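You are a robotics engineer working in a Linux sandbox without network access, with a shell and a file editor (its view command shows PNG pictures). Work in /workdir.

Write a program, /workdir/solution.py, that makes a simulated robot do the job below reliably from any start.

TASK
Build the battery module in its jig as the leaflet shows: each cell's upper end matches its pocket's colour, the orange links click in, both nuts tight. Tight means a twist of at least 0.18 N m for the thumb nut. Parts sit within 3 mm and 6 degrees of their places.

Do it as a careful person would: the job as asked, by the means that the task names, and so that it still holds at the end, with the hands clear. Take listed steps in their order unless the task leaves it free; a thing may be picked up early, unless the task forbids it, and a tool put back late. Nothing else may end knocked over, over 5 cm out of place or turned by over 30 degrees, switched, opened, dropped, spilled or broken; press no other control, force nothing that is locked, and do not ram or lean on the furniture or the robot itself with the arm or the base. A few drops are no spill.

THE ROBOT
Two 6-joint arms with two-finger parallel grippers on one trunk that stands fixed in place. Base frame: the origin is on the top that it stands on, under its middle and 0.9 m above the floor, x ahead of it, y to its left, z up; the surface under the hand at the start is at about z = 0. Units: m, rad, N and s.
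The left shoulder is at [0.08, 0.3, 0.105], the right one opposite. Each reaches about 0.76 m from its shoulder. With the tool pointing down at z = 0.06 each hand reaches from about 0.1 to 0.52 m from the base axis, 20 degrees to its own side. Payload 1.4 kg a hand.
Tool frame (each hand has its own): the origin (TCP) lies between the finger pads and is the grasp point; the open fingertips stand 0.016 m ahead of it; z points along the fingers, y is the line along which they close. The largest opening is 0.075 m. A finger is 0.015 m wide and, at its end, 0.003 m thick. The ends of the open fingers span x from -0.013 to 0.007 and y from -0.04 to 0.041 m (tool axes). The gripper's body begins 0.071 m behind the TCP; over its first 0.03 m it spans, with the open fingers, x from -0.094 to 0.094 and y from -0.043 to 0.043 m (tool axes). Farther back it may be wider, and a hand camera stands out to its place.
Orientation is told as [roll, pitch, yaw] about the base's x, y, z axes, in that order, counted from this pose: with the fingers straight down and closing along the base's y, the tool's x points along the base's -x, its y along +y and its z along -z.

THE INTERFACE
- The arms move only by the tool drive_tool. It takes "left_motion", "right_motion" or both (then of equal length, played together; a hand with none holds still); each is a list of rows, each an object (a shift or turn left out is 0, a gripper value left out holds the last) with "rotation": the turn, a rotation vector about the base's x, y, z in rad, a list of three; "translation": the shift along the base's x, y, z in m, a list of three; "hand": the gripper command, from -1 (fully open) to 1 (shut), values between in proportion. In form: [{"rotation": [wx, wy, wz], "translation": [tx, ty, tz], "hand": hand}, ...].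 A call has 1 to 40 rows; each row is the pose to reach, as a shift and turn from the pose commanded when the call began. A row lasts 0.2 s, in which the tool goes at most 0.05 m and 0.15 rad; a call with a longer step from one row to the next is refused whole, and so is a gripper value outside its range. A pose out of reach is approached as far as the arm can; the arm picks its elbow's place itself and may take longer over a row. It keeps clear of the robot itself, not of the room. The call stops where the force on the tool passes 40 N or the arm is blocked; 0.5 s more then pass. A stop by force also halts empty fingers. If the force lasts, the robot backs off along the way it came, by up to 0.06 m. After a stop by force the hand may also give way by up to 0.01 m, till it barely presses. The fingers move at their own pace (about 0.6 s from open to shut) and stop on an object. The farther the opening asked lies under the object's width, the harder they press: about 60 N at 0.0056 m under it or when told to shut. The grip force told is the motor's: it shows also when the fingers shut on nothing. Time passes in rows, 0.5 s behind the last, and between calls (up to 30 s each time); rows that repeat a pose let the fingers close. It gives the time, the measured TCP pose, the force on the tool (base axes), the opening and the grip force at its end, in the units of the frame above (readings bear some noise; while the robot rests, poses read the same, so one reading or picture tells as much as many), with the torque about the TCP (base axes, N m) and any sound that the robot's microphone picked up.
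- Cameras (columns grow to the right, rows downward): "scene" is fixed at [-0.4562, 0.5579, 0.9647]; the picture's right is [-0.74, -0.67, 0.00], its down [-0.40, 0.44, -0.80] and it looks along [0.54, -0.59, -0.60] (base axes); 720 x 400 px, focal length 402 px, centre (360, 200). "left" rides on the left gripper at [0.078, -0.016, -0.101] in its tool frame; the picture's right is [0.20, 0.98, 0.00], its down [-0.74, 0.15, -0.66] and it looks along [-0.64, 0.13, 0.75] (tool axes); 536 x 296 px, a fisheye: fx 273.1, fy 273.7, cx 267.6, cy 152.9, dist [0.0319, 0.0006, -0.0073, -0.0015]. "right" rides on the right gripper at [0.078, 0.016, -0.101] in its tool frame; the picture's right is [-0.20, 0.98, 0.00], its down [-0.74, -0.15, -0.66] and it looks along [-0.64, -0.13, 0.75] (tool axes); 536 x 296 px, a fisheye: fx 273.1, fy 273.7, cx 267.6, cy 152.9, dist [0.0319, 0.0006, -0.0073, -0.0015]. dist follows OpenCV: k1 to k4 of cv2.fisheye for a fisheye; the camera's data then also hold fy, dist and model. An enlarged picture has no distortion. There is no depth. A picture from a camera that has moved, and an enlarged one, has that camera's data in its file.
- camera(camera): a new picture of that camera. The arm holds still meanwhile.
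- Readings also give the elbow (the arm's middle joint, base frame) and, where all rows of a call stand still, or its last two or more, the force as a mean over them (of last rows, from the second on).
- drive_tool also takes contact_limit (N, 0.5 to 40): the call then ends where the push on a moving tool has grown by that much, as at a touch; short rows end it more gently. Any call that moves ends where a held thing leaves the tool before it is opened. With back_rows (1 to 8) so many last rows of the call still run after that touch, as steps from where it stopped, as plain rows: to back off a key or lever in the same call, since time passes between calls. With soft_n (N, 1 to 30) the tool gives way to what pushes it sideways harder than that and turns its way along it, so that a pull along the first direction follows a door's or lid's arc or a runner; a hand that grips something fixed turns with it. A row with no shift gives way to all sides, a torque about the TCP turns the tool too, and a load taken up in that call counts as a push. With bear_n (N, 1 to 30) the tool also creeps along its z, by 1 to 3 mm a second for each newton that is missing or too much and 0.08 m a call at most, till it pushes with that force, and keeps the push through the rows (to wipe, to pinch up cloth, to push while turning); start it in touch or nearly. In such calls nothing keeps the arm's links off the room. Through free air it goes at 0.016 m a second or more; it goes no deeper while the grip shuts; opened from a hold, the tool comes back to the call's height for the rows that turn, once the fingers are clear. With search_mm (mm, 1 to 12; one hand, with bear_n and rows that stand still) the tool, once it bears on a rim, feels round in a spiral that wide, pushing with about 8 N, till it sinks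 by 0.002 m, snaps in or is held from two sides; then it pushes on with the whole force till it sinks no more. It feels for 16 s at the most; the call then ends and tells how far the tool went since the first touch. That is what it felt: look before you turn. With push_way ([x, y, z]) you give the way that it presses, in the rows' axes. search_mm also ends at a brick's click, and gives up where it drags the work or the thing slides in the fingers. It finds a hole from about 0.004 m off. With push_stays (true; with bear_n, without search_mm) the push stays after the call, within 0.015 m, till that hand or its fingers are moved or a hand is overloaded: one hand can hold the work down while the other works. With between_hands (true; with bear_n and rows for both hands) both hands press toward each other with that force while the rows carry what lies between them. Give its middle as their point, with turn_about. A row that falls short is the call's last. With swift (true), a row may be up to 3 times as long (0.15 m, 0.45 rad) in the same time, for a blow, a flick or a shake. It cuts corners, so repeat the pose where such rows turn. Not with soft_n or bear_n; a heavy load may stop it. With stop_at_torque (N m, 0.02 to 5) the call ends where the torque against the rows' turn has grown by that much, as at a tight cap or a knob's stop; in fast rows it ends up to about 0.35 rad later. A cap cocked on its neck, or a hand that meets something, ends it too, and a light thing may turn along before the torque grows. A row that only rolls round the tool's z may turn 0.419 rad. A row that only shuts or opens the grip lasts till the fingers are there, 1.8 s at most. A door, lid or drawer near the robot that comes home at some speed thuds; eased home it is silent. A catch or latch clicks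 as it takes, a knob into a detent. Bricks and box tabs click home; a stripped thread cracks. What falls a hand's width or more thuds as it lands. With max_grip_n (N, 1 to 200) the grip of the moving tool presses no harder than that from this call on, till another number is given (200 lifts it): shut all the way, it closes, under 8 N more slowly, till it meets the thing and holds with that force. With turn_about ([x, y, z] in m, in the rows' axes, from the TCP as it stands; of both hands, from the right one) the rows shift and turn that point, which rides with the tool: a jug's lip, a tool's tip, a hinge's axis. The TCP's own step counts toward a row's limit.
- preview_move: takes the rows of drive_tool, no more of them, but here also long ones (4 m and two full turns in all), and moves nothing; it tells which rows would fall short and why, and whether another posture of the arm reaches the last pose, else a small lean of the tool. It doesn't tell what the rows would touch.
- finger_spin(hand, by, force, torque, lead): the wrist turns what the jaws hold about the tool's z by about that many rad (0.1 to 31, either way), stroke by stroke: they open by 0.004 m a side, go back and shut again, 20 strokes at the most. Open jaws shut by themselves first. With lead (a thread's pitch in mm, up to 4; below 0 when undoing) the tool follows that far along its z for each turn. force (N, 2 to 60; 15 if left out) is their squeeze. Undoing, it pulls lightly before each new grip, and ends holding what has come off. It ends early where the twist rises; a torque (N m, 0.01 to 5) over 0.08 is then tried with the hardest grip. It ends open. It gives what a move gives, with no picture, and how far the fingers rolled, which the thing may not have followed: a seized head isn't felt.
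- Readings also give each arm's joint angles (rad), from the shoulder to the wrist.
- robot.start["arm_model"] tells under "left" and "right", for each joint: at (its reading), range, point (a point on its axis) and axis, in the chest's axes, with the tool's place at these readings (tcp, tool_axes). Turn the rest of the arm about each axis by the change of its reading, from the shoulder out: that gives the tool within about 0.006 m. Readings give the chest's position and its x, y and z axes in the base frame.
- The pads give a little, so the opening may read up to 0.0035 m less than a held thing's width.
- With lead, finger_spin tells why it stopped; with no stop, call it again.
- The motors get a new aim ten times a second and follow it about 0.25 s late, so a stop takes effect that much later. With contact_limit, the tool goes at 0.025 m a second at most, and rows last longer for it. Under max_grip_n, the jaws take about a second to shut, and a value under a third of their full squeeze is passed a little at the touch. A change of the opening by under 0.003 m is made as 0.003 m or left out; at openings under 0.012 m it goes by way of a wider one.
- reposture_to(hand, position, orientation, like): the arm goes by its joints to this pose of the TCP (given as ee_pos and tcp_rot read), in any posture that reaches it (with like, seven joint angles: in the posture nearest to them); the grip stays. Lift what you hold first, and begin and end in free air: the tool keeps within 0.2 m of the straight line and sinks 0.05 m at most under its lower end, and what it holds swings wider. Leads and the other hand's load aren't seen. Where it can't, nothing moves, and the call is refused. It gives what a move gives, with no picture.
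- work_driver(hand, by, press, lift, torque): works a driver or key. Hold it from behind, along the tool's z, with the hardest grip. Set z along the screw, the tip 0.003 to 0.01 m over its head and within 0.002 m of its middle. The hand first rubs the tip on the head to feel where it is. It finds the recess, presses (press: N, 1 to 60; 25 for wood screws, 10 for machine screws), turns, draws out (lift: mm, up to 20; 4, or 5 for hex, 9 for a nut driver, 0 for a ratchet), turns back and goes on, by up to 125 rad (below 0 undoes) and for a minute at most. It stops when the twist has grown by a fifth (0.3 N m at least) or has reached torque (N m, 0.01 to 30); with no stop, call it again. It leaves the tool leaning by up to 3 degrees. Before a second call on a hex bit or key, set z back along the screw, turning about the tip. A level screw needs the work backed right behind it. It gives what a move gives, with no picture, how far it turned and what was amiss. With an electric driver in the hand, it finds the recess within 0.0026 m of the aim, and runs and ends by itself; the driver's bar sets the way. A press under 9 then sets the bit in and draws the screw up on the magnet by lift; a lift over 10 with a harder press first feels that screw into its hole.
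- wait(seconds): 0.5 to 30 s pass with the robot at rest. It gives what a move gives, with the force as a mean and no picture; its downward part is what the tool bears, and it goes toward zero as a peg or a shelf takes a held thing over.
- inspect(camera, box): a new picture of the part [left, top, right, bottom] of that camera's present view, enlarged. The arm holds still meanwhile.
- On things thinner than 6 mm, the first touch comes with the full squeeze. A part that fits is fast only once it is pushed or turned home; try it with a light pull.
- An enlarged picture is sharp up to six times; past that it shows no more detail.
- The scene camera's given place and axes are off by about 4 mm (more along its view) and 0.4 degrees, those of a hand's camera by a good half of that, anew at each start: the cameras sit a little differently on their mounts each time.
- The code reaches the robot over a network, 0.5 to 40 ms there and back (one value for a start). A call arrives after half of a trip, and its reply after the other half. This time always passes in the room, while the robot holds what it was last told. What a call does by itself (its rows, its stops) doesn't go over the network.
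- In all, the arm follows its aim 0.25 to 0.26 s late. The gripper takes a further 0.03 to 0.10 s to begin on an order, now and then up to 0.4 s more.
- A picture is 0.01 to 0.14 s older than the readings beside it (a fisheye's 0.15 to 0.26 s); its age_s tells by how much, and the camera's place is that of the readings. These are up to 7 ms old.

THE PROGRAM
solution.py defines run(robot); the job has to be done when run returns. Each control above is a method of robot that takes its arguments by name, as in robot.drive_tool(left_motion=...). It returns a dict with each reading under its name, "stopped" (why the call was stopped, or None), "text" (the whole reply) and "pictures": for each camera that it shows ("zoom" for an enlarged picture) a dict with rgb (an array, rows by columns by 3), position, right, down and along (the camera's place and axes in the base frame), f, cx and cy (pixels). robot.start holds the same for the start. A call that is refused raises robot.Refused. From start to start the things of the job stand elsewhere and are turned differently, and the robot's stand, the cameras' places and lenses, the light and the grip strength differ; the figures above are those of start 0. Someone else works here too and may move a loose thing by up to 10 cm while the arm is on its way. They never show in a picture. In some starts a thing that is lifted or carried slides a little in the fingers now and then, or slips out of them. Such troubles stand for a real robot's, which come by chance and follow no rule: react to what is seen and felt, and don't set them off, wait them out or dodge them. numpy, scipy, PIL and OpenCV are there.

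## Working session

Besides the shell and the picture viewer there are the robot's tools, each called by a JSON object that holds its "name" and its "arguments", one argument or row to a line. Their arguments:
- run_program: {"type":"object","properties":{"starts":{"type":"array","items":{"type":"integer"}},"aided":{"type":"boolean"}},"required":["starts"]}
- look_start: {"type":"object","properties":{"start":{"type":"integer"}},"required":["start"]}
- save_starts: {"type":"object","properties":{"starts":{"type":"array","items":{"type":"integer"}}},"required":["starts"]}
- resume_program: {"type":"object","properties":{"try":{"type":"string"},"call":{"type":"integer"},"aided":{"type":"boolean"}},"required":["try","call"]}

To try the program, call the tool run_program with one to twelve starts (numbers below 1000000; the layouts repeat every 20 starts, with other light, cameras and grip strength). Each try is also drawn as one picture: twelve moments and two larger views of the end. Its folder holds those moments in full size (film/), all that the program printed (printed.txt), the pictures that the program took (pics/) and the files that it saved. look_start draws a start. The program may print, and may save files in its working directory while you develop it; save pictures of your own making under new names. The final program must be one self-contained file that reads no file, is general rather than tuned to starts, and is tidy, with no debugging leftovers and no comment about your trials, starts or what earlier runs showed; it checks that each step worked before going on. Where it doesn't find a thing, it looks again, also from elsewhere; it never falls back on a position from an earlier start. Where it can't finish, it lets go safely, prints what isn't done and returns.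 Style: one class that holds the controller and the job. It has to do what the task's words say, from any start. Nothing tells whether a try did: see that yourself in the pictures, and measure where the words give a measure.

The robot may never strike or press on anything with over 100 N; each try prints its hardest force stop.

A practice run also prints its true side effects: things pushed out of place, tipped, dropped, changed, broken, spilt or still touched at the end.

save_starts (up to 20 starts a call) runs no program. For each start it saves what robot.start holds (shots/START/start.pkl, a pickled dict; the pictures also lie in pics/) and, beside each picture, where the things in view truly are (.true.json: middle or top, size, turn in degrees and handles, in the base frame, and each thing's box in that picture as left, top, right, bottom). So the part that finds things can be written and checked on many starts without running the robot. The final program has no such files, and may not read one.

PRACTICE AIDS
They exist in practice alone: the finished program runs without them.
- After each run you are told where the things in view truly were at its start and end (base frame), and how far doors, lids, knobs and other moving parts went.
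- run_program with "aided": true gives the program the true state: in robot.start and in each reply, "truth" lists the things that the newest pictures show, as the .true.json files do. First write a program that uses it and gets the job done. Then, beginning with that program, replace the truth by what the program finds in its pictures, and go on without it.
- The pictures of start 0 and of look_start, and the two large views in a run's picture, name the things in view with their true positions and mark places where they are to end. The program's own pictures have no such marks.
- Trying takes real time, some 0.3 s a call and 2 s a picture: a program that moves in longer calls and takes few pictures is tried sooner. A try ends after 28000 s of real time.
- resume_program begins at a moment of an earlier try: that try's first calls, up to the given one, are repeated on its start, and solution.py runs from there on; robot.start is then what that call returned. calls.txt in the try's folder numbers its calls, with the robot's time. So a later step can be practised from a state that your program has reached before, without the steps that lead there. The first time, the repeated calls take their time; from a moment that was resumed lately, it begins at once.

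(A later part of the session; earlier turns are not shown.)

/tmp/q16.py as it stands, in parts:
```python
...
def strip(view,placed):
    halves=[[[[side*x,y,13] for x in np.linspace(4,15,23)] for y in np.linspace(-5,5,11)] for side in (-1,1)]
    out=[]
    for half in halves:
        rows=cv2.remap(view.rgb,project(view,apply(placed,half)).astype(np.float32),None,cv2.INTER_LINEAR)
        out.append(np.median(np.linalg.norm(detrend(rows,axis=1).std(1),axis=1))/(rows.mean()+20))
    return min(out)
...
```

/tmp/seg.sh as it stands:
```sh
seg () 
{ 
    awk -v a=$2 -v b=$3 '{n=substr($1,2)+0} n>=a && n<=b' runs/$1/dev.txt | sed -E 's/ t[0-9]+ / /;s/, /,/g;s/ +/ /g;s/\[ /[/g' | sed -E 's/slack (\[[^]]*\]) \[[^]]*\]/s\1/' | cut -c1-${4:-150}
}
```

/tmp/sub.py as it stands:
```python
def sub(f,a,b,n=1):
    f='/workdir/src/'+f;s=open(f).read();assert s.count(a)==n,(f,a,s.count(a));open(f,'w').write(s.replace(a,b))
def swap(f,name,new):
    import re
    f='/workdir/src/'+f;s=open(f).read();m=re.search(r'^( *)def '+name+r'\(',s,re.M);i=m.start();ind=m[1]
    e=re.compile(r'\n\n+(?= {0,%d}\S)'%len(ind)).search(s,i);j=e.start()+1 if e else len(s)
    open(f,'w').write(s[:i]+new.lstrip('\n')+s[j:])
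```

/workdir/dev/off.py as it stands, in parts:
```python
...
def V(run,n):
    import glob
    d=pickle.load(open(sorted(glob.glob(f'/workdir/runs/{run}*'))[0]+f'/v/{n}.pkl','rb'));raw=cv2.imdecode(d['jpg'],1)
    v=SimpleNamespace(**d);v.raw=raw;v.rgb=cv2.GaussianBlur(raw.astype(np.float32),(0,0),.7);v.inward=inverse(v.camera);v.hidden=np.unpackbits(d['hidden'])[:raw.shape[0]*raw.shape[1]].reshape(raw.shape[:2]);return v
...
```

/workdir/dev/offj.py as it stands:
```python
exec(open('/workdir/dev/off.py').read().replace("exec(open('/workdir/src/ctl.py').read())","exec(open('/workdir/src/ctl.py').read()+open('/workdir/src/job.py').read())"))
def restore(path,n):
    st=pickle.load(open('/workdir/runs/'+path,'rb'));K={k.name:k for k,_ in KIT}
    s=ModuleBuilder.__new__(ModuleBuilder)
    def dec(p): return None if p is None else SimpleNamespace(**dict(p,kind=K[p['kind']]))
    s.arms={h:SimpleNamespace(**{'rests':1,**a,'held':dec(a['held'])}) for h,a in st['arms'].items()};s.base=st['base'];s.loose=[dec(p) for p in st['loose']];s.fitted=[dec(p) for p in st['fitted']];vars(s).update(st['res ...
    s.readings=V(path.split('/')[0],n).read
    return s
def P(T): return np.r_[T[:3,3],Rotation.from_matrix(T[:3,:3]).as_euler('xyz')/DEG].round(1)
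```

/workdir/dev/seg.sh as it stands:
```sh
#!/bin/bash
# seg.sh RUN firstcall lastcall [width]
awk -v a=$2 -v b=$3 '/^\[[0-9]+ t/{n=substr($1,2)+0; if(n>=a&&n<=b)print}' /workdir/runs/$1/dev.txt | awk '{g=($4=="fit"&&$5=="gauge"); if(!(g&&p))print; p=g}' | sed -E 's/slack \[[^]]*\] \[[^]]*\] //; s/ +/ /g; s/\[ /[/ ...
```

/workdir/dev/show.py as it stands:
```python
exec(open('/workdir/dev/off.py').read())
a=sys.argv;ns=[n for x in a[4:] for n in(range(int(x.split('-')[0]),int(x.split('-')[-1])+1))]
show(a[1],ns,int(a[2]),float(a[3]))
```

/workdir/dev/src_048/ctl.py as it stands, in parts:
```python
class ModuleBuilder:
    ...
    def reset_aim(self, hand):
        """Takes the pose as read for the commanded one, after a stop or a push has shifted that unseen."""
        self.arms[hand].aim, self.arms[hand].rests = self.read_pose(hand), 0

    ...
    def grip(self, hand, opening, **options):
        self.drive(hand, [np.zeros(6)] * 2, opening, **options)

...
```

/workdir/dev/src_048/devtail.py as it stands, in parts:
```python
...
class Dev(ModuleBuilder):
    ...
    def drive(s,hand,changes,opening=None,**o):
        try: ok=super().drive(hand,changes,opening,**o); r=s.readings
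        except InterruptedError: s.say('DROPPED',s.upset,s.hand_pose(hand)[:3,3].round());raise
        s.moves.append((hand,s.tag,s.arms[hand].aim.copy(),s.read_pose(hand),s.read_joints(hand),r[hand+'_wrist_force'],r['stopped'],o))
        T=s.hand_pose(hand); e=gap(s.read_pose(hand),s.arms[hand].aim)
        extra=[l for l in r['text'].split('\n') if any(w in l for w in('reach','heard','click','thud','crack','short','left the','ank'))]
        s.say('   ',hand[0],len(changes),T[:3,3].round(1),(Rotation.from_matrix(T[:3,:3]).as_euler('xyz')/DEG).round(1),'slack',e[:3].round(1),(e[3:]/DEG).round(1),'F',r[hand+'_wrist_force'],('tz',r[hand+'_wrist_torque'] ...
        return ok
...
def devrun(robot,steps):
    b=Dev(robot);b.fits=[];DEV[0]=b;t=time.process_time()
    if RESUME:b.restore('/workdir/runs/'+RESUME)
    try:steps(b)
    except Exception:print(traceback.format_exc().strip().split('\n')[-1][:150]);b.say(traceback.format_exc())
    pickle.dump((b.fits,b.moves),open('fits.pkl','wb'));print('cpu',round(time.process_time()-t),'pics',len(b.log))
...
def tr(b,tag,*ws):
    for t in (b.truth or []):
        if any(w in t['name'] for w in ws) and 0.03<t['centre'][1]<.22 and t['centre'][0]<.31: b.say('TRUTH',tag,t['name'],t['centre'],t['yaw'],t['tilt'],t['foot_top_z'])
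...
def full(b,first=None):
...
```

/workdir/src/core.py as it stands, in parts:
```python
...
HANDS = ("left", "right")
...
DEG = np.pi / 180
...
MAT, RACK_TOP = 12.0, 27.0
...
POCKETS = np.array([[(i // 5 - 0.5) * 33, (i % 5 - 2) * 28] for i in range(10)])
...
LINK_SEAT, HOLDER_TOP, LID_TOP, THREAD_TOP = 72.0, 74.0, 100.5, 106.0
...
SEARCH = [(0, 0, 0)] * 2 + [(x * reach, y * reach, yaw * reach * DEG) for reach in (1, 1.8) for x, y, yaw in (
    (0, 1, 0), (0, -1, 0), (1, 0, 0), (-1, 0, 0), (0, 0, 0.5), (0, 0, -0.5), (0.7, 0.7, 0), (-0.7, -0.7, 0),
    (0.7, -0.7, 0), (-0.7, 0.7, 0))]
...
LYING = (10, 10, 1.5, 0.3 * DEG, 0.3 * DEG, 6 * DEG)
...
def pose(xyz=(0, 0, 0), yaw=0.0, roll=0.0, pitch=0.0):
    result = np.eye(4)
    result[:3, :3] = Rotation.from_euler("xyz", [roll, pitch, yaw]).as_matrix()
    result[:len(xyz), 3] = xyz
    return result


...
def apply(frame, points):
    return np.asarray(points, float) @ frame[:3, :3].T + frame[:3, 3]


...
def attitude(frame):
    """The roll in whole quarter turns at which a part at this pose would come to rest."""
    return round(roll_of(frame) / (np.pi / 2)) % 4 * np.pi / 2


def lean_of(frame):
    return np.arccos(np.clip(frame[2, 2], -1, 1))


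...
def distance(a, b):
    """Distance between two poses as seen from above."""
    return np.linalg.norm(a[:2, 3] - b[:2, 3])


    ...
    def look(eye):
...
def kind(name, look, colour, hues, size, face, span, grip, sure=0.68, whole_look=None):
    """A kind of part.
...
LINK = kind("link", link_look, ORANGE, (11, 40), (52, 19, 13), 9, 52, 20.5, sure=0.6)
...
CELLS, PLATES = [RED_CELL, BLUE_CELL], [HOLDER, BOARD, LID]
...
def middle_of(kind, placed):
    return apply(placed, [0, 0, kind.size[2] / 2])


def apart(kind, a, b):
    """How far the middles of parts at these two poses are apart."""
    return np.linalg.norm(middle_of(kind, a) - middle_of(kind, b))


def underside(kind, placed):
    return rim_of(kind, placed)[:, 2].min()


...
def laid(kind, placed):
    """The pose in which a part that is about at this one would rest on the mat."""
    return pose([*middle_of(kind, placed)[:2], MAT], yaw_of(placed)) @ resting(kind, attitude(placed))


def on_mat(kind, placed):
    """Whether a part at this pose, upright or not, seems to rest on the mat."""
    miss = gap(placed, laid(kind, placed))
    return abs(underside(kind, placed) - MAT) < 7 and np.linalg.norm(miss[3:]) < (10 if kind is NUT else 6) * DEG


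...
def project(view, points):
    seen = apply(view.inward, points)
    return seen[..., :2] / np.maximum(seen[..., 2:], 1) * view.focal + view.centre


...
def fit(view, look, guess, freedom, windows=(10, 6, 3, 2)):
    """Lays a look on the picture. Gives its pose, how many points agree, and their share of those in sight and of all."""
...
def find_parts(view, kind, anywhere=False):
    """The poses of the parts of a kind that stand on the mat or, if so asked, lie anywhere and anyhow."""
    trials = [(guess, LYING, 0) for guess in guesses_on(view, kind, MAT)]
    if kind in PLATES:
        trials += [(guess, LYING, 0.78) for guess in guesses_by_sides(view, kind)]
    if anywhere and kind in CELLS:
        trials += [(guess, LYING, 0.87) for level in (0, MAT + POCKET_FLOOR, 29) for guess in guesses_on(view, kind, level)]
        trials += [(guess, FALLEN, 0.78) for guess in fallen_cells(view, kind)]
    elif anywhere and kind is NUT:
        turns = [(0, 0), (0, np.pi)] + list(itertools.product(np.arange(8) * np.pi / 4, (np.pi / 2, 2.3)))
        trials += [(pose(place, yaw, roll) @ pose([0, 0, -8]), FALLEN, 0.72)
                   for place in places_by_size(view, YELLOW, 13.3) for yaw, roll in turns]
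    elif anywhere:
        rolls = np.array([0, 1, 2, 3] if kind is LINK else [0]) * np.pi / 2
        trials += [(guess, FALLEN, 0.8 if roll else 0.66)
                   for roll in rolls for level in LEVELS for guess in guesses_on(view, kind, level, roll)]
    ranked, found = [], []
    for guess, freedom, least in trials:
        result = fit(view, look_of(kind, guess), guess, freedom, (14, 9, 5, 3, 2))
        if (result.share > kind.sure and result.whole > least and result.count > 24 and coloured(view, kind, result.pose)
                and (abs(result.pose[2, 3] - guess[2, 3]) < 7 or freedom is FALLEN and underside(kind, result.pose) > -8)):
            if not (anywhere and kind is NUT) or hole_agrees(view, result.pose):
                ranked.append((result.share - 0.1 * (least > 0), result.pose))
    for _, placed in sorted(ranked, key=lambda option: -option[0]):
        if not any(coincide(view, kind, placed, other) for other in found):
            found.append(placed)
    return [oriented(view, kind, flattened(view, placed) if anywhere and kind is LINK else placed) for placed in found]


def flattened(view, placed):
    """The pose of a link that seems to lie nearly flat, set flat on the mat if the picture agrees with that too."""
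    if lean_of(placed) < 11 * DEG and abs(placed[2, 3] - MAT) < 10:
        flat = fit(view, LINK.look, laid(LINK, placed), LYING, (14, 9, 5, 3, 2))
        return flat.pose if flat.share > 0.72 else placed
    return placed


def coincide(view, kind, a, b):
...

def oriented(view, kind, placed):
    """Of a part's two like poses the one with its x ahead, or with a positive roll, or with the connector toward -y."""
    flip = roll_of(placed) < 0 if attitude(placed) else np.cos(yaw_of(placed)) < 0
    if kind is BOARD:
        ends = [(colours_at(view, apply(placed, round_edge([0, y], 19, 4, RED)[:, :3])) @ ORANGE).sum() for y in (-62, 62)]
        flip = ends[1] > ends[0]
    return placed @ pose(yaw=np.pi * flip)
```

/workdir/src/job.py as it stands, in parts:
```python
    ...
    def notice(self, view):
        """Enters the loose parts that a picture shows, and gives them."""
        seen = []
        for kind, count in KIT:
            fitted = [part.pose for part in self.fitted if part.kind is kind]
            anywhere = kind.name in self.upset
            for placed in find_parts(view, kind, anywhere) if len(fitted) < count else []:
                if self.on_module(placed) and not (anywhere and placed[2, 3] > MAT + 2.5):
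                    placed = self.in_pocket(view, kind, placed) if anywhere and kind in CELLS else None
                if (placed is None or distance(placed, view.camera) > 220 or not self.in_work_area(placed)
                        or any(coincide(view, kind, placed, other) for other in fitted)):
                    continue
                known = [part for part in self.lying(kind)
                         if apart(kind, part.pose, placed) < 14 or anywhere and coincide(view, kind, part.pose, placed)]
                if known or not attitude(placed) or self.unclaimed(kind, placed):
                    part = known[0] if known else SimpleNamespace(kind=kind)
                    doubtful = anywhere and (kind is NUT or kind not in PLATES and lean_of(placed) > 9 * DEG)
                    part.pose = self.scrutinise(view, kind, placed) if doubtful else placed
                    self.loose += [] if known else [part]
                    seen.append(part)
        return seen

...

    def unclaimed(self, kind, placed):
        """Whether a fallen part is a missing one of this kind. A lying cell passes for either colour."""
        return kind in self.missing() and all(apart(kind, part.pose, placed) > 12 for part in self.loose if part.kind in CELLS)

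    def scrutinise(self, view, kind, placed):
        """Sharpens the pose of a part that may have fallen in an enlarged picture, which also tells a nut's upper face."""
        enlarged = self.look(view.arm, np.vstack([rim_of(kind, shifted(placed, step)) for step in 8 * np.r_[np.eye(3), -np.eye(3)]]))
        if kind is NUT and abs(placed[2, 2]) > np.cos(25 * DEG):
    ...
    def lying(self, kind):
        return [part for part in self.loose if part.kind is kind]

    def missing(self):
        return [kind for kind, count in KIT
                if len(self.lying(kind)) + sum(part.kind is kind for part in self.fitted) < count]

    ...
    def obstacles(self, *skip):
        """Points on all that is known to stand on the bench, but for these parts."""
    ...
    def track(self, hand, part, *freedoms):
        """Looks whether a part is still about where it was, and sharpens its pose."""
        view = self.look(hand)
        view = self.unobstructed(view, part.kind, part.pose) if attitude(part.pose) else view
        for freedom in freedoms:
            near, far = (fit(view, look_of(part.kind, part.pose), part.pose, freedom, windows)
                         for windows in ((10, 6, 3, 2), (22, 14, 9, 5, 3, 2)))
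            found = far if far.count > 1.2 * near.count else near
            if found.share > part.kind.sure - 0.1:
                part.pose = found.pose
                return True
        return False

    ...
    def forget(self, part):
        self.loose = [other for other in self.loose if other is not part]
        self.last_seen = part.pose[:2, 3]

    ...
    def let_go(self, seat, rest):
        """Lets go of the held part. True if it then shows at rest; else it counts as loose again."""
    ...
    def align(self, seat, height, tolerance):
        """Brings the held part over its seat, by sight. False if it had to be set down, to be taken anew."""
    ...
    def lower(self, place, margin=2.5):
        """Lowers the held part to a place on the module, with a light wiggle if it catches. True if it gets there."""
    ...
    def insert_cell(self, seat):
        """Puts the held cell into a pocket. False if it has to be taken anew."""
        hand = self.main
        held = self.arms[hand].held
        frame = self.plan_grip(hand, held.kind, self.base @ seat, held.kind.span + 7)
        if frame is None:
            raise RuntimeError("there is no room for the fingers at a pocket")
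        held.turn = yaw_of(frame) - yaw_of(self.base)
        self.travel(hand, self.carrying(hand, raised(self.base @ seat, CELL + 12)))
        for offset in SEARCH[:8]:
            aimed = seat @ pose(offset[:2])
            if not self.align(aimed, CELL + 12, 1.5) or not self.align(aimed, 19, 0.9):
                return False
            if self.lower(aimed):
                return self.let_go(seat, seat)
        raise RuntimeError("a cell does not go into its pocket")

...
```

```bash
cd /workdir; cp -r src dev/src_051; python3 - <<'E'
exec(open('/tmp/sub.py').read())
swap('core.py','flattened','''
def flattened(view, placed):
    """A link's pose, set flat on the mat if the picture agrees with that too, and turned over if it shows its contacts."""
    if lean_of(placed) < 11 * DEG and abs(placed[2, 3] - MAT) < 10:
        flat = fit(view, LINK.look, laid(LINK, placed), LYING, (14, 9, 5, 3, 2))
        placed = flat.pose if flat.share > 0.72 else placed
    return placed @ pose([0, 0, 15.7], roll=np.pi) if shows_contacts(view, placed) else placed
''')
sub('core.py','''def oriented(view, kind, placed):''','''def shows_contacts(view, placed):
    """Whether a link that is taken to be upright has round contacts on its upper face, rather than the straight strip."""
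    rows = [[[side * x, y, 13] for x in np.linspace(4, 15, 23)] for side in (-1, 1) for y in range(-5, 6)]
    pixels = project(view, apply(placed, rows)).astype(np.float32)
    halves = cv2.remap(view.rgb, pixels, None, cv2.INTER_LINEAR).reshape(2, 11, -1, 3)
    roughness = np.median(np.linalg.norm(detrend(halves, axis=2).std(2), axis=2), axis=1)
    return not attitude(placed) and (roughness > 0.1 * (halves.mean((1, 2, 3)) + 20)).all()


def oriented(view, kind, placed):''')
sub('job.py','''            if found.share > part.kind.sure - 0.1:
''','''            if found.share > part.kind.sure - 0.1 and not (part.kind is LINK and shows_contacts(view, found.pose)):
''')
sub('job.py','''                if known or not attitude(placed) or self.unclaimed(kind, placed):
''','''                if known or not anywhere or on_mat(kind, placed) and not attitude(placed) or self.unclaimed(kind, placed):
''')
swap('job.py','unclaimed','''
    def unclaimed(self, kind, placed):
        """Whether a fallen part is a missing one of this kind, and rests on something. A lying cell passes for either colour."""
        nearest = np.linalg.norm(self.obstacles() - middle_of(kind, placed), axis=1).min()
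        return (kind in self.missing() and (underside(kind, placed) < MAT + 25 or nearest < kind.size.max() / 2 + 15)
                and all(apart(kind, part.pose, placed) > 12 for part in self.loose if part.kind in CELLS))
''')
E
cat > /tmp/q12.py <<'E'
exec(open('/workdir/dev/offj.py').read())
for n in (98,99,101,102,103,111,117,122,125,126):
    v=V('051_start242',n);print(n,[P(p).round().astype(int).tolist() for p in find_parts(v,LINK,True) if distance(p,v.camera)<220])
E
python3 /tmp/q12.py; grep -n "def reset_aim" -B2 -A3 src/ctl.py | head -5; cat src/mk.sh; sed -n '/def drive/,/def reaches/p' src/ctl.py | head -130
```

```text
98 []
99 []
101 []
102 [[246, 57, 95, 179, -3, -6]]
103 [[245, 55, 97, 178, 0, -6]]
111 [[270, -213, 13, 0, 0, 0], [270, -174, 13, 0, 0, 0], [236, -74, 27, 180, 0, -61]]
117 []
122 []
125 []
126 [[330, -7, 27, 178, 0, -40], [404, -45, 89, 91, 9, 87], [312, -122, 125, 180, 1, 90]]
110-        return whole
111-
112:    def reset_aim(self, hand):
113-        """Takes the pose as read for the commanded one, after a stop or a push has shifted that unseen."""
114-        self.arms[hand].aim, self.arms[hand].rests = self.read_pose(hand), 0
#!/bin/bash
cd /workdir/src; cat core.py ctl.py "$@" > ../solution.py; python3 -m py_compile ../solution.py
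    def drive(self, hand, changes, opening=None, **options):
        """Plays rows, each a shift and turn from the commanded pose, and keeps track of that pose.

        Raises InterruptedError if the held part has left the fingers.
        """
        arm = self.arms[hand]
        rows = [{"translation": [float(v) / 1000 for v in change[:3]], "rotation": [float(v) for v in change[3:]]}
                for change in changes]
        if opening is not None:
            rows[0]["hand"] = float(np.clip(1 - 2 * opening / WIDEST, -1, 1))
        self.readings = self.robot.drive_tool(**{hand + "_motion": rows}, **options)
        whole = not self.readings["stopped"] and "out of reach" not in self.readings["text"]
        arm.aim = shifted(arm.aim, changes[-1])
        if not whole:
            self.reset_aim(hand)
        self.snaps += "snap" in self.readings["text"]
        if arm.held and (self.width(hand) < arm.held.span - 6 or "left the tool" in self.readings["text"]):
            self.upset.add(arm.held.kind.name)
            self.last_seen, arm.held = self.hand_pose(hand)[:2, 3], None
            self.move(hand, raised(self.hand_pose(hand), 25))
            raise InterruptedError
        return whole

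    def reset_aim(self, hand):
        """Takes the pose as read for the commanded one, after a stop or a push has shifted that unseen."""
        self.arms[hand].aim, self.arms[hand].rests = self.read_pose(hand), 0

    def refine_aim(self, hand):
        """In free air the hand comes to rest, on average, where it is commanded."""
        arm = self.arms[hand]
        slack = gap(arm.aim, self.read_pose(hand))
        arm.rests = 1 if np.linalg.norm(slack[:3]) > 11 else min(arm.rests + 1, 8)
        arm.aim = shifted(arm.aim, slack / arm.rests)

    def withdraw(self, hand, goal):
        """Goes from a push to a pose in free air."""
        for _ in range(4):
            self.move(hand, goal, stride=10)
            self.reset_aim(hand)
            if self.hand_pose(hand)[2, 3] > goal[2, 3] - 5:
                return
        raise RuntimeError(f"the {hand} hand does not come clear")

    def follow(self, hand, frames, opening=None):
        """Leads the hand through these poses and comes to rest. False if it was stopped."""
        arm, joints = self.arms[hand], self.read_joints(hand)
        slack, aims = gap(self.read_pose(hand), arm.aim), [arm.aim]
        for i, frame in enumerate(frames, 1):
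            joints, reached = self.solve(hand, frame, joints)
            aim = shifted(inverse(self.correction(hand, joints)) @ reached, (1 - i / len(frames)) * slack)
            step, last = gap(aims[-1], aim), aims[-1]
            count = int(max(np.linalg.norm(step[:3]) / 45, np.linalg.norm(step[3:]) / 0.14)) + 1
            aims += [shifted(last, step * (k + 1) / count) for k in range(count)]
        aims = aims[1:] + aims[-1:] * 2
        return all(self.drive(hand, [gap(arm.aim, aim) for aim in aims[first:first + 40]], opening)
                   for first in range(0, len(aims), 40))

    def move(self, hand, goal, opening=None, stride=30):
        return self.follow(hand, between(self.hand_pose(hand), goal, stride, self.inward_yaw(hand) / 2)[1:], opening)

    def route(self, hand, goal):
        """Poses that lead over all that stands on the way, to the goal or above it."""
        held, points = self.arms[hand].held, self.obstacles()
        hang, radius = FINGER_TIP, 55
        if held:
            corners = np.vstack([rim_of(held.kind, pose(-frame[:3, 3]) @ frame @ held.relative)
                                 for frame in (self.hand_pose(hand), goal)])
            hang, radius = max(hang, -corners[:, 2].min()), max(radius, np.linalg.norm(corners[:, :2], axis=1).max() + 15)
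        frames, heights = between(self.hand_pose(hand), goal, 25, self.inward_yaw(hand) / 2), []
        for frame in frames:
            away = np.linalg.norm(points[:, :2] - frame[:2, 3], axis=1)
            tops = (points[:, 2] - np.clip(away - radius, 0, 60))[away < radius + 90]
            heights.append(max(frame[2, 3], tops.max(initial=MAT + 20) + hang + 15 + 70 * np.sin(lean_of(levelled(frame)))))
        heights = np.minimum(np.maximum.accumulate(heights), np.maximum.accumulate(heights[::-1])[::-1])
        heights[:-1] = np.maximum(heights[:-1], heights[1:])
        return [at_height(frame, z) for frame, z in zip(frames, heights)]

    def travel(self, hand, goal, opening=None):
        """Rises, crosses over, and stops at or above the goal."""
        for _ in range(5):
            frames = self.route(hand, goal)
            if frames[0][2, 3] > self.hand_pose(hand)[2, 3] + 4 and not self.move(hand, frames[0]):
                continue
            self.follow(hand, frames[1:], opening)
            self.refine_aim(hand)
            if np.linalg.norm(gap(self.hand_pose(hand), frames[-1])[:3]) < 10:
                return
        raise RuntimeError(f"the {hand} hand does not get where it is sent")

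    def grip(self, hand, opening, **options):
        self.drive(hand, [np.zeros(6)] * 2, opening, **options)

    def pinch(self, hand):
        """Shuts the fingers, with the command brought down to the hand so that it does not creep up meanwhile."""
        surplus = max(gap(self.read_pose(hand), self.arms[hand].aim)[2] - 1, 0)
        self.drive(hand, [np.r_[0, 0, -surplus, 0, 0, 0]] * 2, 0, max_grip_n=GRIP_FORCE)

    def settle(self, hand, goal, tolerance=0.6, tries=5):
        """Works off what friction leaves between the hand and the goal. False if something is in the way."""
        goal = self.solve(hand, goal)[1]
        for attempt in range(tries + 1):
            miss = gap(self.hand_pose(hand), goal)
            size = max(np.linalg.norm(miss[:3] * [1, 1, 0.6]), 80 * np.linalg.norm(miss[3:]))
            pressing = np.linalg.norm(gap(self.read_pose(hand), self.arms[hand].aim)[:3]) > 14
            if size < tolerance or size > 10 or pressing or attempt == tries:
                return size < 3.5
            self.drive(hand, [miss] * 2)

    # ---- Vision ----

    def look(self, hand, points=None):
        """A picture from the hand's camera, enlarged round these points if there are any."""
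        box = WIDE_BOX
        if points is not None:
            focal, centre, size = self.arms[hand].lens
            seen = apply(inverse(self.hand_pose(hand) @ self.arms[hand].mount), points)
            radius = np.linalg.norm(seen[:, :2], axis=1, keepdims=True)
            pixels = seen[:, :2] / radius * np.arctan2(radius, seen[:, 2:]) * 1.01 * focal + centre
            low, high = pixels.min(0) - 8, pixels.max(0) + 8
            if (low > 0).all() and (high < size).all():
                box = [int(value) for value in (*low, *high)]
        return self.new_view(hand, self.robot.inspect(camera=hand, box=box)["pictures"]["zoom"])

    def new_view(self, hand, picture):
        frame = self.hand_pose(hand)
        camera = frame @ self.arms[hand].mount
        view = SimpleNamespace(rgb=cv2.GaussianBlur(picture["rgb"].astype(np.float32), (0, 0), 0.7),
                               focal=picture["f"], centre=np.array([picture["cx"], picture["cy"]]) - 0.5,
                               camera=camera, inward=inverse(camera), hand=frame, arm=hand,
                               hidden=np.zeros(picture["rgb"].shape[:2], np.uint8))
```

```bash
cd /workdir/src; cat > x13.py <<'E'
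RESUME='051_start242/ck_fit_holder.pkl'
def run(robot):
    def go(b):
        for h in HANDS:b.reset_aim(h)
        b.look('left');tr(b,'held','link')
        b.grip('left',66);b.look('left');tr(b,'open','link')
        for i in range(3):
            b.drive('left',[np.r_[0,0,8,0,0,0]]*2);b.look('left');tr(b,'up','link')
    devrun(robot,go)
E
./mk.sh job.py devtail.py x13.py
```

```text
(no output)
```

{"name": "resume_program", "arguments": {
  "try": "051_start242",
  "call": 394,
  "aided": true
}}

```text
start 242: the program ran to its end; ended at 505 s after 9 calls; force stops 0; side effects: none; picture: runs/052_start242/film.png
truly, at the start (base frame, m): module cell middle [0.284, 0.401, 0.045], turned -90.0 degrees; module cell middle [0.284, 0.329, 0.045], turned -90.0 degrees; module cell middle [0.284, 0.365, 0.045], turned -90.0 degrees; module cell middle [0.284, 0.293, 0.045], turned -90.0 degrees; module cell middle [0.284, 0.257, 0.045], turned -90.0 degrees; module cell middle [0.328, 0.401, 0.045], turned -90.0 degrees; module cell middle [0.328, 0.329, 0.045], turned -90.0 degrees; module cell middle [0.328, 0.365, 0.045], turned -90.0 degrees; module cell middle [0.328, 0.293, 0.045], turned -90.0 degrees; module cell middle [0.328, 0.257, 0.045], turned -90.0 degrees; upper cell holder middle [0.356, 0.127, 0.018], turned -90.0 degrees; protection board middle [0.386, 0.329, 0.023], turned -90.0 degrees; module lid middle [0.382, -0.214, 0.026], turned -90.0 degrees; cell link middle [0.286, -0.132, 0.019], turned -90.0 degrees; cell link middle [0.286, -0.17, 0.019], turned -90.0 degrees; cell link middle [0.286, -0.208, 0.019], turned -90.0 degrees
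truly, at the end (base frame, m): module cell middle [0.273, 0.155, 0.05], turned -88.0 degrees; module cell middle [0.272, 0.071, 0.05], turned -120.0 degrees; module cell middle [0.272, 0.099, 0.05], turned -39.0 degrees; module cell middle [0.239, 0.155, 0.05], turned -88.0 degrees; module cell middle [0.24, 0.071, 0.05], turned -85.0 degrees; module cell middle [0.273, 0.183, 0.05], turned -88.0 degrees; module cell middle [0.24, 0.183, 0.05], turned -89.0 degrees; module cell middle [0.272, 0.127, 0.05], turned -91.0 degrees; module cell middle [0.24, 0.127, 0.05], turned -90.0 degrees; module cell middle [0.239, 0.099, 0.05], turned 0.0 degrees; upper cell holder middle [0.256, 0.127, 0.08], turned -90.0 degrees; protection board middle [0.386, 0.329, 0.023], turned -90.0 degrees; module lid middle [0.382, -0.214, 0.026], turned -90.0 degrees; cell link middle [0.26, 0.057, 0.093], turned 84.0 degrees; cell link middle [0.286, -0.17, 0.019], turned -90.0 degrees; cell link middle [0.286, -0.208, 0.019], turned -90.0 degrees
cpu 0 pics 5
```

```bash
cd /workdir; cut -c1-170 runs/052_start242/dev.txt; python3 dev/show.py 052_start242 3 0.8 0 1 2
```

```text
[348 t501 p1] TRUTH held cell link [0.256, 0.073, 0.093] -90.0 2 [0.085, 0.1]
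[349 t502 p1]     l 2 [239.8  70.7 102.4] [  0.1  -2.5 -90.3] slack [0.5 0.1 0.3] [ 0.2  0.4 -0.1] F [0.8, -0.1, 1.5]  w 66.2 0.0   
[350 t502 p2] TRUTH open cell link [0.26, 0.057, 0.093] 84.0 180 [0.086, 0.099]
[351 t503 p2]     l 2 [240.3  71.3 105.9] [ -0.2  -2.2 -90.3] slack [ 0.  -0.5  5. ] [-0.1  0.1 -0.1] F [0.0, 0.1, -0.2]  w 66.2 0.1   
[352 t503 p3] TRUTH up cell link [0.26, 0.057, 0.093] 84.0 180 [0.086, 0.099]
[353 t504 p3]     l 2 [240.6  70.4 114.2] [ -0.1  -2.3 -90.3] slack [-0.3  0.4  4.6] [ 0.   0.2 -0.1] F [-0.3, 0.2, -0.7]  w 66.2 0.0   
[354 t504 p4] TRUTH up cell link [0.26, 0.057, 0.093] 84.0 180 [0.086, 0.099]
[355 t505 p4]     l 2 [240.4  70.5 121.2] [ -0.2  -2.2 -90.3] slack [-0.1  0.3  5.6] [-0.1  0.1 -0.1] F [0.0, 0.9, 0.1]  w 66.2 0.2   
[356 t505 p5] TRUTH up cell link [0.26, 0.057, 0.093] 84.0 180 [0.086, 0.099]
```

View /tmp/m.png

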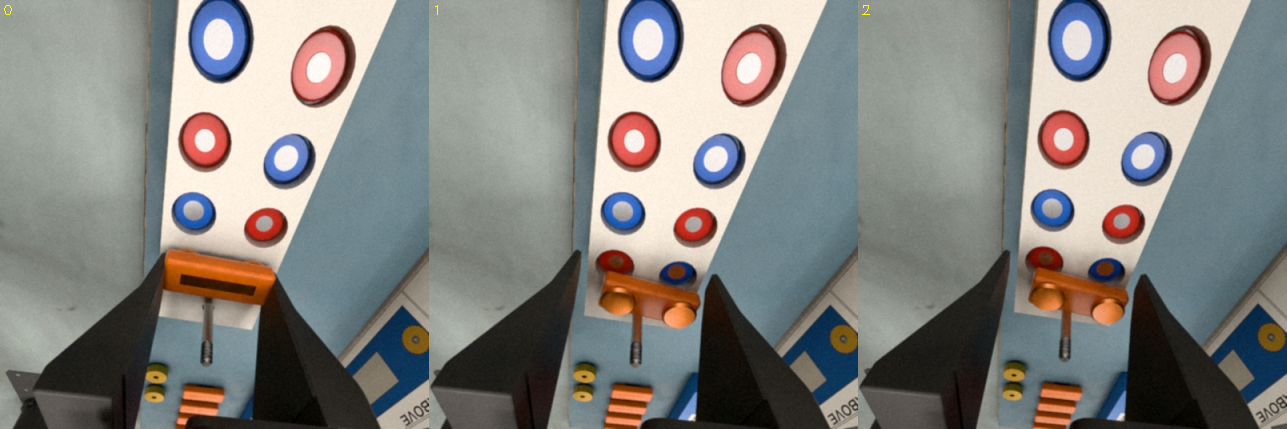

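```bash
cd /workdir; cat > /tmp/q17.py <<'E'
exec(open('/workdir/dev/offj.py').read())
import glob,re
rows=[]
for d in sorted(glob.glob('/workdir/runs/04[78]_start*/')+glob.glob('/workdir/runs/051_start*/')):
    r=d.split('/')[-2];L=open(d+'dev.txt').read().split('\n');inside=False
    for i,l in enumerate(L):
        if '>> insert_link' in l: inside=True;g=None
        if inside and 'fit gauge' in l and g is None:
            m=re.search(r'p(\d+)\].*gauge (\d+) ([\d.]+) d \[(.*?)\] \[(.*?)\]',l);n=int(m[1])-1
            g=(n,float(m[3]),np.array(m[4].split(),float),np.array(m[5].split(),float))
        if inside and 'LOWER' in l:
            inside=False;v=V(r,g[0]);T=[t for t in v.truth if 'link' in t['name'] and t['centre'][2]>.094]
            if not T: continue
            t=max(T,key=lambda t:t['centre'][2]);h=re.search(r'float64\((.*?)\)',l)
            rows.append((r,g[0],g[1],*g[2],*g[3],t['tilt'],float(h[1]) if h else 0,'True' in l))
A=np.array([x[2:] for x in rows],float);print(len(A))
print('share dx dy dz rx ry rz truetilt lower ok');print(A.mean(0));print(A.std(0));print(np.percentile(A,[2,50,98],axis=0))
for x in sorted(rows,key=lambda x:-abs(x[6]))[:14]:print(x[0],x[1],np.array(x[2:],float))
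print([ (x[0],x[1],x[-2]) for x in rows if x[-2]>1.6])
E
python3 /tmp/q17.py
```

```text
106
share dx dy dz rx ry rz truetilt lower ok
[ 0.9   0.07  0.22  0.27  0.17 -0.24  0.06  2.58 -0.06  1.  ]
[ 0.05  0.15  0.45  0.41  1.13  0.23  0.14 17.24  0.58  0.  ]
[[ 0.79 -0.19 -0.7  -0.59 -1.99 -0.6  -0.2   0.   -1.    1.  ]
 [ 0.91  0.1   0.2   0.3   0.05 -0.25  0.1   1.   -0.1   1.  ]
 [ 0.97  0.2   1.1   0.99  2.48  0.29  0.3   3.9   1.7   1.  ]]
047_start610 102 [ 0.84  0.2   0.4  -0.1   2.9  -0.2  -0.    1.   -0.2   1.  ]
051_start246 99 [ 0.81  0.2   0.5  -0.2   2.8  -0.4  -0.1   1.   -0.5   1.  ]
047_start428 105 [ 0.92  0.1  -0.7  -0.4   2.5  -0.1   0.1   0.   -0.6   1.  ]
051_start246 119 [ 0.9  0.  -0.1 -0.3 -2.5  0.4 -0.2  4.   0.2  1. ]
048_start229 98 [ 0.9  0.1 -0.3  0.5  2.3 -0.4  0.1  1.   0.6  1. ]
048_start221 97 [ 0.9  0.   0.4 -0.7  2.2 -0.2  0.   1.  -0.6  1. ]
051_start237 98 [ 0.88  0.2   0.2  -0.3   2.2  -0.2   0.1   1.    0.    1.  ]
051_start247 97 [ 0.84  0.2   0.2  -0.2   2.2  -0.6  -0.1   1.   -1.1   1.  ]
047_start215 102 [ 0.79 -0.    1.3  -0.2   2.1  -0.2   0.1   1.    0.2   1.  ]
048_start222 119 [ 0.93  0.    0.4   0.   -2.1  -0.3   0.1   3.    0.1   1.  ]
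051_start242 97 [ 0.9  0.1  1.1 -0.3  2.1 -0.2  0.   0.   1.7  1. ]
047_start216 108 [ 0.93 -0.    0.   -0.4  -2.    0.   -0.2   3.    0.4   1.  ]
047_start220 97 [ 0.88  0.2   0.4  -0.2   2.   -0.5   0.    1.   -0.6   1.  ]
048_start221 107 [ 0.97  0.1  -0.6   0.   -1.9   0.    0.2   3.    0.1   1.  ]
[('047_start217', 117, 1.7), ('048_start224', 113, 2.1), ('051_start237', 108, 1.9), ('051_start242', 97, 1.7)]
```

```bash
cd /workdir; cat runs/0[45]*_start*/dev.txt | grep "LOWER" | grep link | sed -E 's/.*float64\((.*)\)\).*/\1/' | sort -n | uniq -c | awk '{printf "%s:%s ",$2,$1}'; echo; python3 - <<'E'
exec(open('/tmp/sub.py').read())
sub('job.py','''        for offset in SEARCH[:8]:
            aimed = seat @ pose(offset[:2], offset[2])
            if not self.align(aimed, 6, 0.7):
                return False
            if self.lower(aimed, 2.2):''','''        for attempt, offset in enumerate(SEARCH[:8]):
            aimed = seat @ pose(offset[:2], offset[2])
            if not self.align(aimed, 6, 0.7):
                return False
            if self.lower(aimed, 1.3 + attempt / 4):''')
E
cd src; cat > x13.py <<'E'
RESUME='051_start242/ck_fit_holder.pkl'
def run(robot):
    def go(b):
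        for h in HANDS:b.reset_aim(h)
        b.forget(min(b.lying(LINK),key=lambda p:distance(p.pose,b.base)))
        b.arms['left'].held=SimpleNamespace(kind=LINK,span=52,relative=np.eye(4),turn=0)
        seat=pose([0,POCKETS[0,1],LINK_SEAT]);b.let_go(seat,seat)
        full(b,'fit_links')
    devrun(robot,go)
E
./mk.sh job.py devtail.py x13.py
```

```text
-2.6:1 -2.5:1 -2.1:1 -1.9:1 -1.7:1 -1.5:2 -1.4:1 -1.2:3 -1.1:2 -1.0:2 -0.9:3 -0.8:5 -0.7:5 -0.6:13 -0.5:15 -0.4:12 -0.3:17 -0.2:14 -0.1:21 -0.0:8 0.0:14 0.1:17 0.2:17 0.3:14 0.4:9 0.6:4 0.7:2 0.9:1 1.0:2 1.1:2 1.3:1 1.7:2 1.9:1 2.1:1 
```

{"name": "resume_program", "arguments": {
  "try": "051_start242",
  "call": 394,
  "aided": true
}}

```text
start 242: the program ran to its end; ended at 696 s after 135 calls; force stops 0; side effects: none; picture: runs/053_start242/film.png
truly, at the start (base frame, m): module cell middle [0.284, 0.401, 0.045], turned -90.0 degrees; module cell middle [0.284, 0.329, 0.045], turned -90.0 degrees; module cell middle [0.284, 0.365, 0.045], turned -90.0 degrees; module cell middle [0.284, 0.293, 0.045], turned -90.0 degrees; module cell middle [0.284, 0.257, 0.045], turned -90.0 degrees; module cell middle [0.328, 0.401, 0.045], turned -90.0 degrees; module cell middle [0.328, 0.329, 0.045], turned -90.0 degrees; module cell middle [0.328, 0.365, 0.045], turned -90.0 degrees; module cell middle [0.328, 0.293, 0.045], turned -90.0 degrees; module cell middle [0.328, 0.257, 0.045], turned -90.0 degrees; upper cell holder middle [0.356, 0.127, 0.018], turned -90.0 degrees; protection board middle [0.386, 0.329, 0.023], turned -90.0 degrees; module lid middle [0.382, -0.214, 0.026], turned -90.0 degrees; cell link middle [0.286, -0.132, 0.019], turned -90.0 degrees; cell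 link middle [0.286, -0.17, 0.019], turned -90.0 degrees; cell link middle [0.286, -0.208, 0.019], turned -90.0 degrees
truly, at the end (base frame, m): module cell middle [0.273, 0.155, 0.05], turned -88.0 degrees; module cell middle [0.272, 0.072, 0.05], turned -120.0 degrees; module cell middle [0.272, 0.1, 0.05], turned -39.0 degrees; module cell middle [0.239, 0.156, 0.05], turned -88.0 degrees; module cell middle [0.24, 0.072, 0.05], turned -85.0 degrees; module cell middle [0.273, 0.184, 0.05], turned -88.0 degrees; module cell middle [0.24, 0.183, 0.05], turned -89.0 degrees; module cell middle [0.272, 0.128, 0.05], turned -91.0 degrees; module cell middle [0.24, 0.128, 0.05], turned -90.0 degrees; module cell middle [0.239, 0.099, 0.05], turned 0.0 degrees; upper cell holder middle [0.257, 0.128, 0.08], turned -90.0 degrees; protection board middle [0.386, 0.329, 0.023], turned -90.0 degrees; module lid middle [0.382, -0.214, 0.026], turned -90.0 degrees; cell link middle [0.257, 0.072, 0.089], turned -89.0 degrees; cell link middle [0.346, -0.008, 0.019], turned -130.0 degrees; cell link middle [0.286, -0.208, 0.019], turned -90.0 degrees
Stopped, since a link does not go onto its cells. Not done: links, board, lid, nuts.
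cpu 5 pics 20
```

```bash
cd /workdir; . /tmp/seg.sh; seg 053_start242 340 420 135 | grep -v "^\S* \S* r " | cut -c1-135 | head -110
```

```text
[347 p0] >> let_go
[348 p0] l 2 [239.8 70.8 102. ] [0. -2.6 -90.3] s[0.5 0. 0.8] F [0.5,-0.3,2.0] w 66.2 0.2 
[349 p0] l 5 [240. 71.6 126.7] [-0.1 -2.2 -90.3] s[-0.2 -0.8 5.4] F [-0.2,0.1,-1.4] w 66.2 0.0 
[350 p1] fit track 72 0.9 d [-0.2 -1.1 -0.4] [0. -0. 0.5]
[350 p1] fit track 72 0.9 d [-0.2 -1.2 -0.5] [0. -0. 0.5]
[350 p1] << let_go True
[350 p1] >> shift link right
[350 p1] >> take right link 
[351 p1] l 3 [240.1 72. 153.2] [0. -2.5 -90.3] s[-0.2 -0.4 2.9] F [-1.8,0.3,-0.5] w 66.2 0.0 
[352 p1] l 15 [249.7 379.6 163.6] [-0.2 -0.1 -22.6] s[0.3 0.4 4.4] F [-0.5,-0.1,-0.3] w 66.2 0.1 
[354 p2] noticed lin(274,-209,0) lin(273,-171,0) lin(274,-247,1) lid(370,-214,0) thu(212,-186,1) thu(211,-138,0)
[356 p3] fit track 75 0.94 d [0.3 0.7 -0.9] [-0. 0. -0.6]
[356 p3] fit track 75 0.94 d [0.3 0.7 -0.9] [-0. 0. -0.6]
[359 p4] fit track 72 0.9 d [-0. 1. 0.4] [-0. 0. 0.5]
[359 p4] fit track 72 0.9 d [-0. 0.9 0.4] [-0. 0. 0.1]
[364 p4] << take True
[364 p4] >> set_down right 
[367 p5] fit gauge 58 1.0 d [-0. -0.2 -0.1] [-0.9 0.5 -0.2]
[367 p5] noticed 
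[370 p6] fit gauge 56 0.97 d [-0.2 -0.2 0.5] [0.3 -0. 0.1]
[372 p6] << set_down 
[372 p6] << shift 
[372 p6] >> take left link
[375 p6] l 18 [330.5 -9.6 156. ] [3.9 -0.4 -129.5] s[-1. 1.4 -0.3] F [0.1,-0.2,0.4] w 75.0 0.0 
[376 p7] noticed lin(330,-14,1)
[377 p7] l 10 [328.6 -11.6 50.8] [-0.2 0.3 -129.6] s[1.3 -2.1 -1.4] F [1.3,0.8,0.4] w 66.0 0.1 
[378 p7] l 2 [329.8 -13.3 48.9] [-0. -0.1 -129.9] s[1.3 -2.3 -1. ] F [-0.4,0.7,0.8] w 66.0 0.0 
[379 p8] fit track 78 0.97 d [-1. 0.5 0.2] [0. -0. -0.1]
[379 p8] fit track 78 0.97 d [-1. 0.5 0.2] [0. -0. -0.1]
[380 p8] l 4 [328.9 -12.5 35.4] [-0.2 0.3 -129.8] s[0. -0.6 -1.8] F [0.4,-0.7,1.4] w 66.0 0.1 
[381 p8] l 2 [328.9 -12.2 32.4] [-0.2 -0.2 -129.7] s[-0. -1.5 -0.6] F [1.0,0.3,0.4] w 66.0 0.0 
[382 p9] fit track 77 0.96 d [0.1 0.5 0.3] [-0. 0. -0.]
[382 p9] fit track 78 0.97 d [0.1 0.6 0.3] [0. 0. -0.1]
[383 p9] l 2 [328.8 -12.1 32.8] [-0.1 0.2 -129.8] s[0.2 -1.9 0.5] F [0.5,0.3,0.6] w 66.0 0.0 
[384 p9] l 2 [328.7 -13. 33. ] [0.1 -0.2 -129.8] s[0.5 -1.5 1.3] F [1.7,-1.8,0.9] w 66.0 0.1 
[385 p9] l 2 [328.4 -12.7 34.1] [0.1 -0.2 -129.9] s[0.8 -1.8 -0.2] F [-0.7,1.4,-0.2] w 51.2 25.3 {'max_grip_n': 30} 
[386 p9] l 6 [327. -10.3 59.7] [-0.7 0. -129.8] s[1.3 -2.4 4.6] F [0.5,0.4,-1.7] w 51.2 24.9 
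[386 p9] << take True
[386 p9] >> insert_link
[387 p9] l 5 [327.2 -11. 136.1] [0.7 -0.3 -129.9] s[-0.2 0.8 0.3] F [-0.3,2.4,-2.0] w 51.2 25.2 
[388 p9] l 8 [240.7 72.8 159.8] [-0.6 0.2 -90. ] s[-0. -2.5 2.2] F [1.3,-1.3,0.7] w 51.2 25.8 
[389 p9] l 6 [239.8 71.8 117.1] [-0.1 -0.5 -89.9] s[1. -1.6 -5.9] F [0.2,-1.6,3.7] w 51.2 25.5 ['heard: snap']
[390 p9] l 2 [239.6 71.5 116.7] [0.2 -0.3 -89.9] s[2.2 -2.8 -11.3] F [1.2,-0.7,6.2] w 51.2 24.8 
[391 p9] l 2 [239.5 71.4 116.1] [0.4 -0.2 -89.9] s[3.5 -3.8 -16.1] F [1.4,-2.4,11.2] w 51.2 25.6 
[392 p10] fit gauge 42 0.71 d [0.2 -0.8 -0.8] [2.1 -0.4 -0.2]
[392 p10] fit refine_base 143 0.99 d [-0.8 -1. -1.2] [-0.1 -0.1 -0.3]
[393 p10] l 3 [238.3 74.7 117.8] [0.4 -0.1 -89.9] s[1.3 0.8 -0.1] F [2.5,-2.4,1.4] w 51.2 25.4 
[394 p10] l 2 [238.7 76.6 117.5] [0.2 -0.7 -90.3] s[2. -0.4 -0.2] F [-0.9,0.8,-0.2] w 51.2 25.4 
[395 p10] l 2 [239.2 76.1 117.3] [0.4 -0.8 -90.1] s[2.3 -1. -0. ] F [-1.1,0.7,-0.5] w 51.2 25.6 
[396 p10] l 2 [240.4 74.8 117.8] [0.5 -0.6 -89.9] s[1.5 -0.3 -0.2] F [-0.3,1.2,-0.3] w 51.2 25.5 
[397 p11] fit gauge 58 0.97 d [0. 0.6 0.7] [0.2 0.1 0.1]
[397 p11] fit refine_base 145 1.0 d [0.3 0.6 0.6] [-0.1 0.1 0.1]
[398 p11] l 2 [240.2 75.1 117.5] [0.4 -0.4 -90. ] s[1.2 0.2 -0.2] F [0.9,-0.8,1.0] w 51.2 25.6 
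[399 p11] l 6 [239.9 75.2 116.9] [0.8 -1. -90. ] s[0.1 0.5 -8.5] F [1.5,-3.4,6.7] w 51.2 25.6 
[400 p11] l 27 [239.7 75.8 116.8] [0.4 -1. -90.2] s[0.3 -0.2 -4.5] F [0.9,0.2,3.2] w 51.2 25.0 
[400 p11] LOWER False ('link',np.float64(5.9))
[401 p11] l 3 [239.2 77.1 118.5] [0.2 -0.6 -90.2] s[0.7 -1.5 -1. ] F [-1.2,0.6,0.0] w 51.2 25.7 
[402 p11] l 2 [240.2 74.9 118. ] [0.5 -1. -90.2] s[0.5 -0.7 -1.6] F [0.4,0.0,-1.5] w 51.2 25.0 
[403 p11] l 2 [239.3 75.2 117.5] [0.7 -0.7 -89.8] s[1.1 -0.3 -1.5] F [1.0,-1.2,0.0] w 51.2 25.4 
[404 p11] l 2 [239.3 75.4 117.4] [0.4 -0.4 -90.1] s[1.7 -0.1 -1.3] F [-2.7,2.7,-1.4] w 51.2 25.5 
[405 p12] fit gauge 57 0.95 d [-0.1 0.6 0.6] [0.6 0.1 -0.3]
[405 p12] fit refine_base 144 1.0 d [-0.3 -0.1 0.5] [0. -0.1 -0.1]
[406 p12] l 2 [240.1 76. 117.4] [0.3 -0.7 -89.9] s[1. -0.9 -1.4] F [0.5,-0.4,1.1] w 51.2 25.2 
[407 p12] l 2 [239.8 76. 117.4] [0.6 -1.4 -89.4] s[0.6 -1.6 -1.7] F [1.1,-1.8,2.4] w 51.2 24.7 
[408 p12] l 2 [239.3 75.5 117.2] [0.8 -1.5 -89.9] s[0.8 -1.9 -1.7] F [1.5,-1.2,2.4] w 51.2 25.0 
[409 p12] l 5 [239. 75.7 116.8] [1. -1.8 -89.8] s[0.5 -0.4 -8.7] F [1.3,-4.0,6.4] w 51.2 25.1 
[410 p12] l 27 [239. 75.9 117.2] [0.7 -1.3 -90.3] s[0.5 -0.6 -4.8] F [0.0,-0.3,0.1] w 51.2 25.2 
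[410 p12] LOWER False ('link',np.float64(6.4))
[411 p12] l 3 [238.9 76.8 117.4] [0.5 -1.3 -90.1] s[0.5 -0.6 -0.1] F [-1.0,0.5,-0.1] w 51.2 25.0 
[412 p12] l 2 [238.5 76.4 117.6] [0.7 -1.2 -89.8] s[1.5 -0.8 -0.5] F [-1.2,0.2,-0.6] w 51.2 25.9 
[413 p12] l 2 [239.7 76.3 118.2] [0.7 -1.3 -89.7] s[1.2 -0.9 -1.4] F [-1.1,0.8,-0.4] w 51.2 25.2 
[414 p13] fit gauge 58 0.98 d [-0.1 0.3 0.5] [0.1 0.2 -0.2]
[414 p13] fit refine_base 144 1.0 d [0.8 0.8 -0.4] [-0. 0.1 0.2]
[415 p13] l 2 [240. 75.8 117.4] [0.7 -1.3 -89.7] s[1.7 0.1 -2.3] F [-0.6,0.0,0.7] w 51.2 24.8 
[416 p13] l 2 [240.5 76.2 117. ] [0.7 -1.5 -89.2] s[1.6 0.7 -2.9] F [-3.2,1.4,0.9] w 51.2 25.4 
[417 p13] l 2 [240.4 76.4 117.1] [0.6 -1.8 -89.2] s[1.6 1.1 -3.5] F [-0.8,-0.2,3.4] w 51.2 25.4 
[418 p13] l 2 [240.2 76.6 117.1] [0.6 -1.8 -89.6] s[1.9 1.3 -4.2] F [-0.1,-0.6,2.7] w 51.2 25.5 
[419 p13] l 6 [239.5 76.1 116.9] [0.8 -1.9 -89.7] s[1. 0.7 -9.6] F [2.2,-3.0,7.7] w 51.2 25.7 
[420 p13] l 27 [240. 76.9 116.9] [0.8 -1.7 -89.6] s[0.5 -0.1 -4.5] F [0.4,-0.8,4.0] w 51.2 24.9 
[420 p13] LOWER False ('link',np.float64(6.9))
```

{"name": "resume_program", "arguments": {
  "try": "051_start242",
  "call": 395,
  "aided": true
}}

```text
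start 242: the program ran to its end; ended at 1875 s after 836 calls; force stops 0; side effects: none; picture: runs/054_start242/film.png
truly, at the start (base frame, m): module cell middle [0.284, 0.401, 0.045], turned -90.0 degrees; module cell middle [0.284, 0.329, 0.045], turned -90.0 degrees; module cell middle [0.284, 0.365, 0.045], turned -90.0 degrees; module cell middle [0.284, 0.293, 0.045], turned -90.0 degrees; module cell middle [0.284, 0.257, 0.045], turned -90.0 degrees; module cell middle [0.328, 0.401, 0.045], turned -90.0 degrees; module cell middle [0.328, 0.329, 0.045], turned -90.0 degrees; module cell middle [0.328, 0.365, 0.045], turned -90.0 degrees; module cell middle [0.328, 0.293, 0.045], turned -90.0 degrees; module cell middle [0.328, 0.257, 0.045], turned -90.0 degrees; upper cell holder middle [0.356, 0.127, 0.018], turned -90.0 degrees; protection board middle [0.386, 0.329, 0.023], turned -90.0 degrees; module lid middle [0.382, -0.214, 0.026], turned -90.0 degrees; cell link middle [0.286, -0.132, 0.019], turned -90.0 degrees; cell link middle [0.286, -0.17, 0.019], turned -90.0 degrees; cell link middle [0.286, -0.208, 0.019], turned -90.0 degrees
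truly, at the end (base frame, m): module cell middle [0.272, 0.156, 0.05], turned -91.0 degrees; module cell middle [0.272, 0.072, 0.05], turned -121.0 degrees; module cell middle [0.272, 0.099, 0.05], turned -41.0 degrees; module cell middle [0.239, 0.156, 0.05], turned -89.0 degrees; module cell middle [0.239, 0.072, 0.05], turned -85.0 degrees; module cell middle [0.272, 0.183, 0.05], turned -90.0 degrees; module cell middle [0.24, 0.183, 0.05], turned -89.0 degrees; module cell middle [0.272, 0.128, 0.05], turned -94.0 degrees; module cell middle [0.24, 0.128, 0.05], turned -91.0 degrees; module cell middle [0.239, 0.1, 0.05], turned -1.0 degrees; upper cell holder middle [0.256, 0.128, 0.08], turned -90.0 degrees; protection board middle [0.256, 0.128, 0.097], turned -91.0 degrees; module lid middle [0.256, 0.128, 0.099], turned -91.0 degrees; cell link middle [0.255, 0.072, 0.089], turned 89.0 degrees; cell link middle [0.255, 0.1, 0.089], turned -90.0 degrees; cell link middle [0.256, 0.128, 0.089], turned -89.0 degrees
The module is built and both nuts are tight.
cpu 72 pics 168
```

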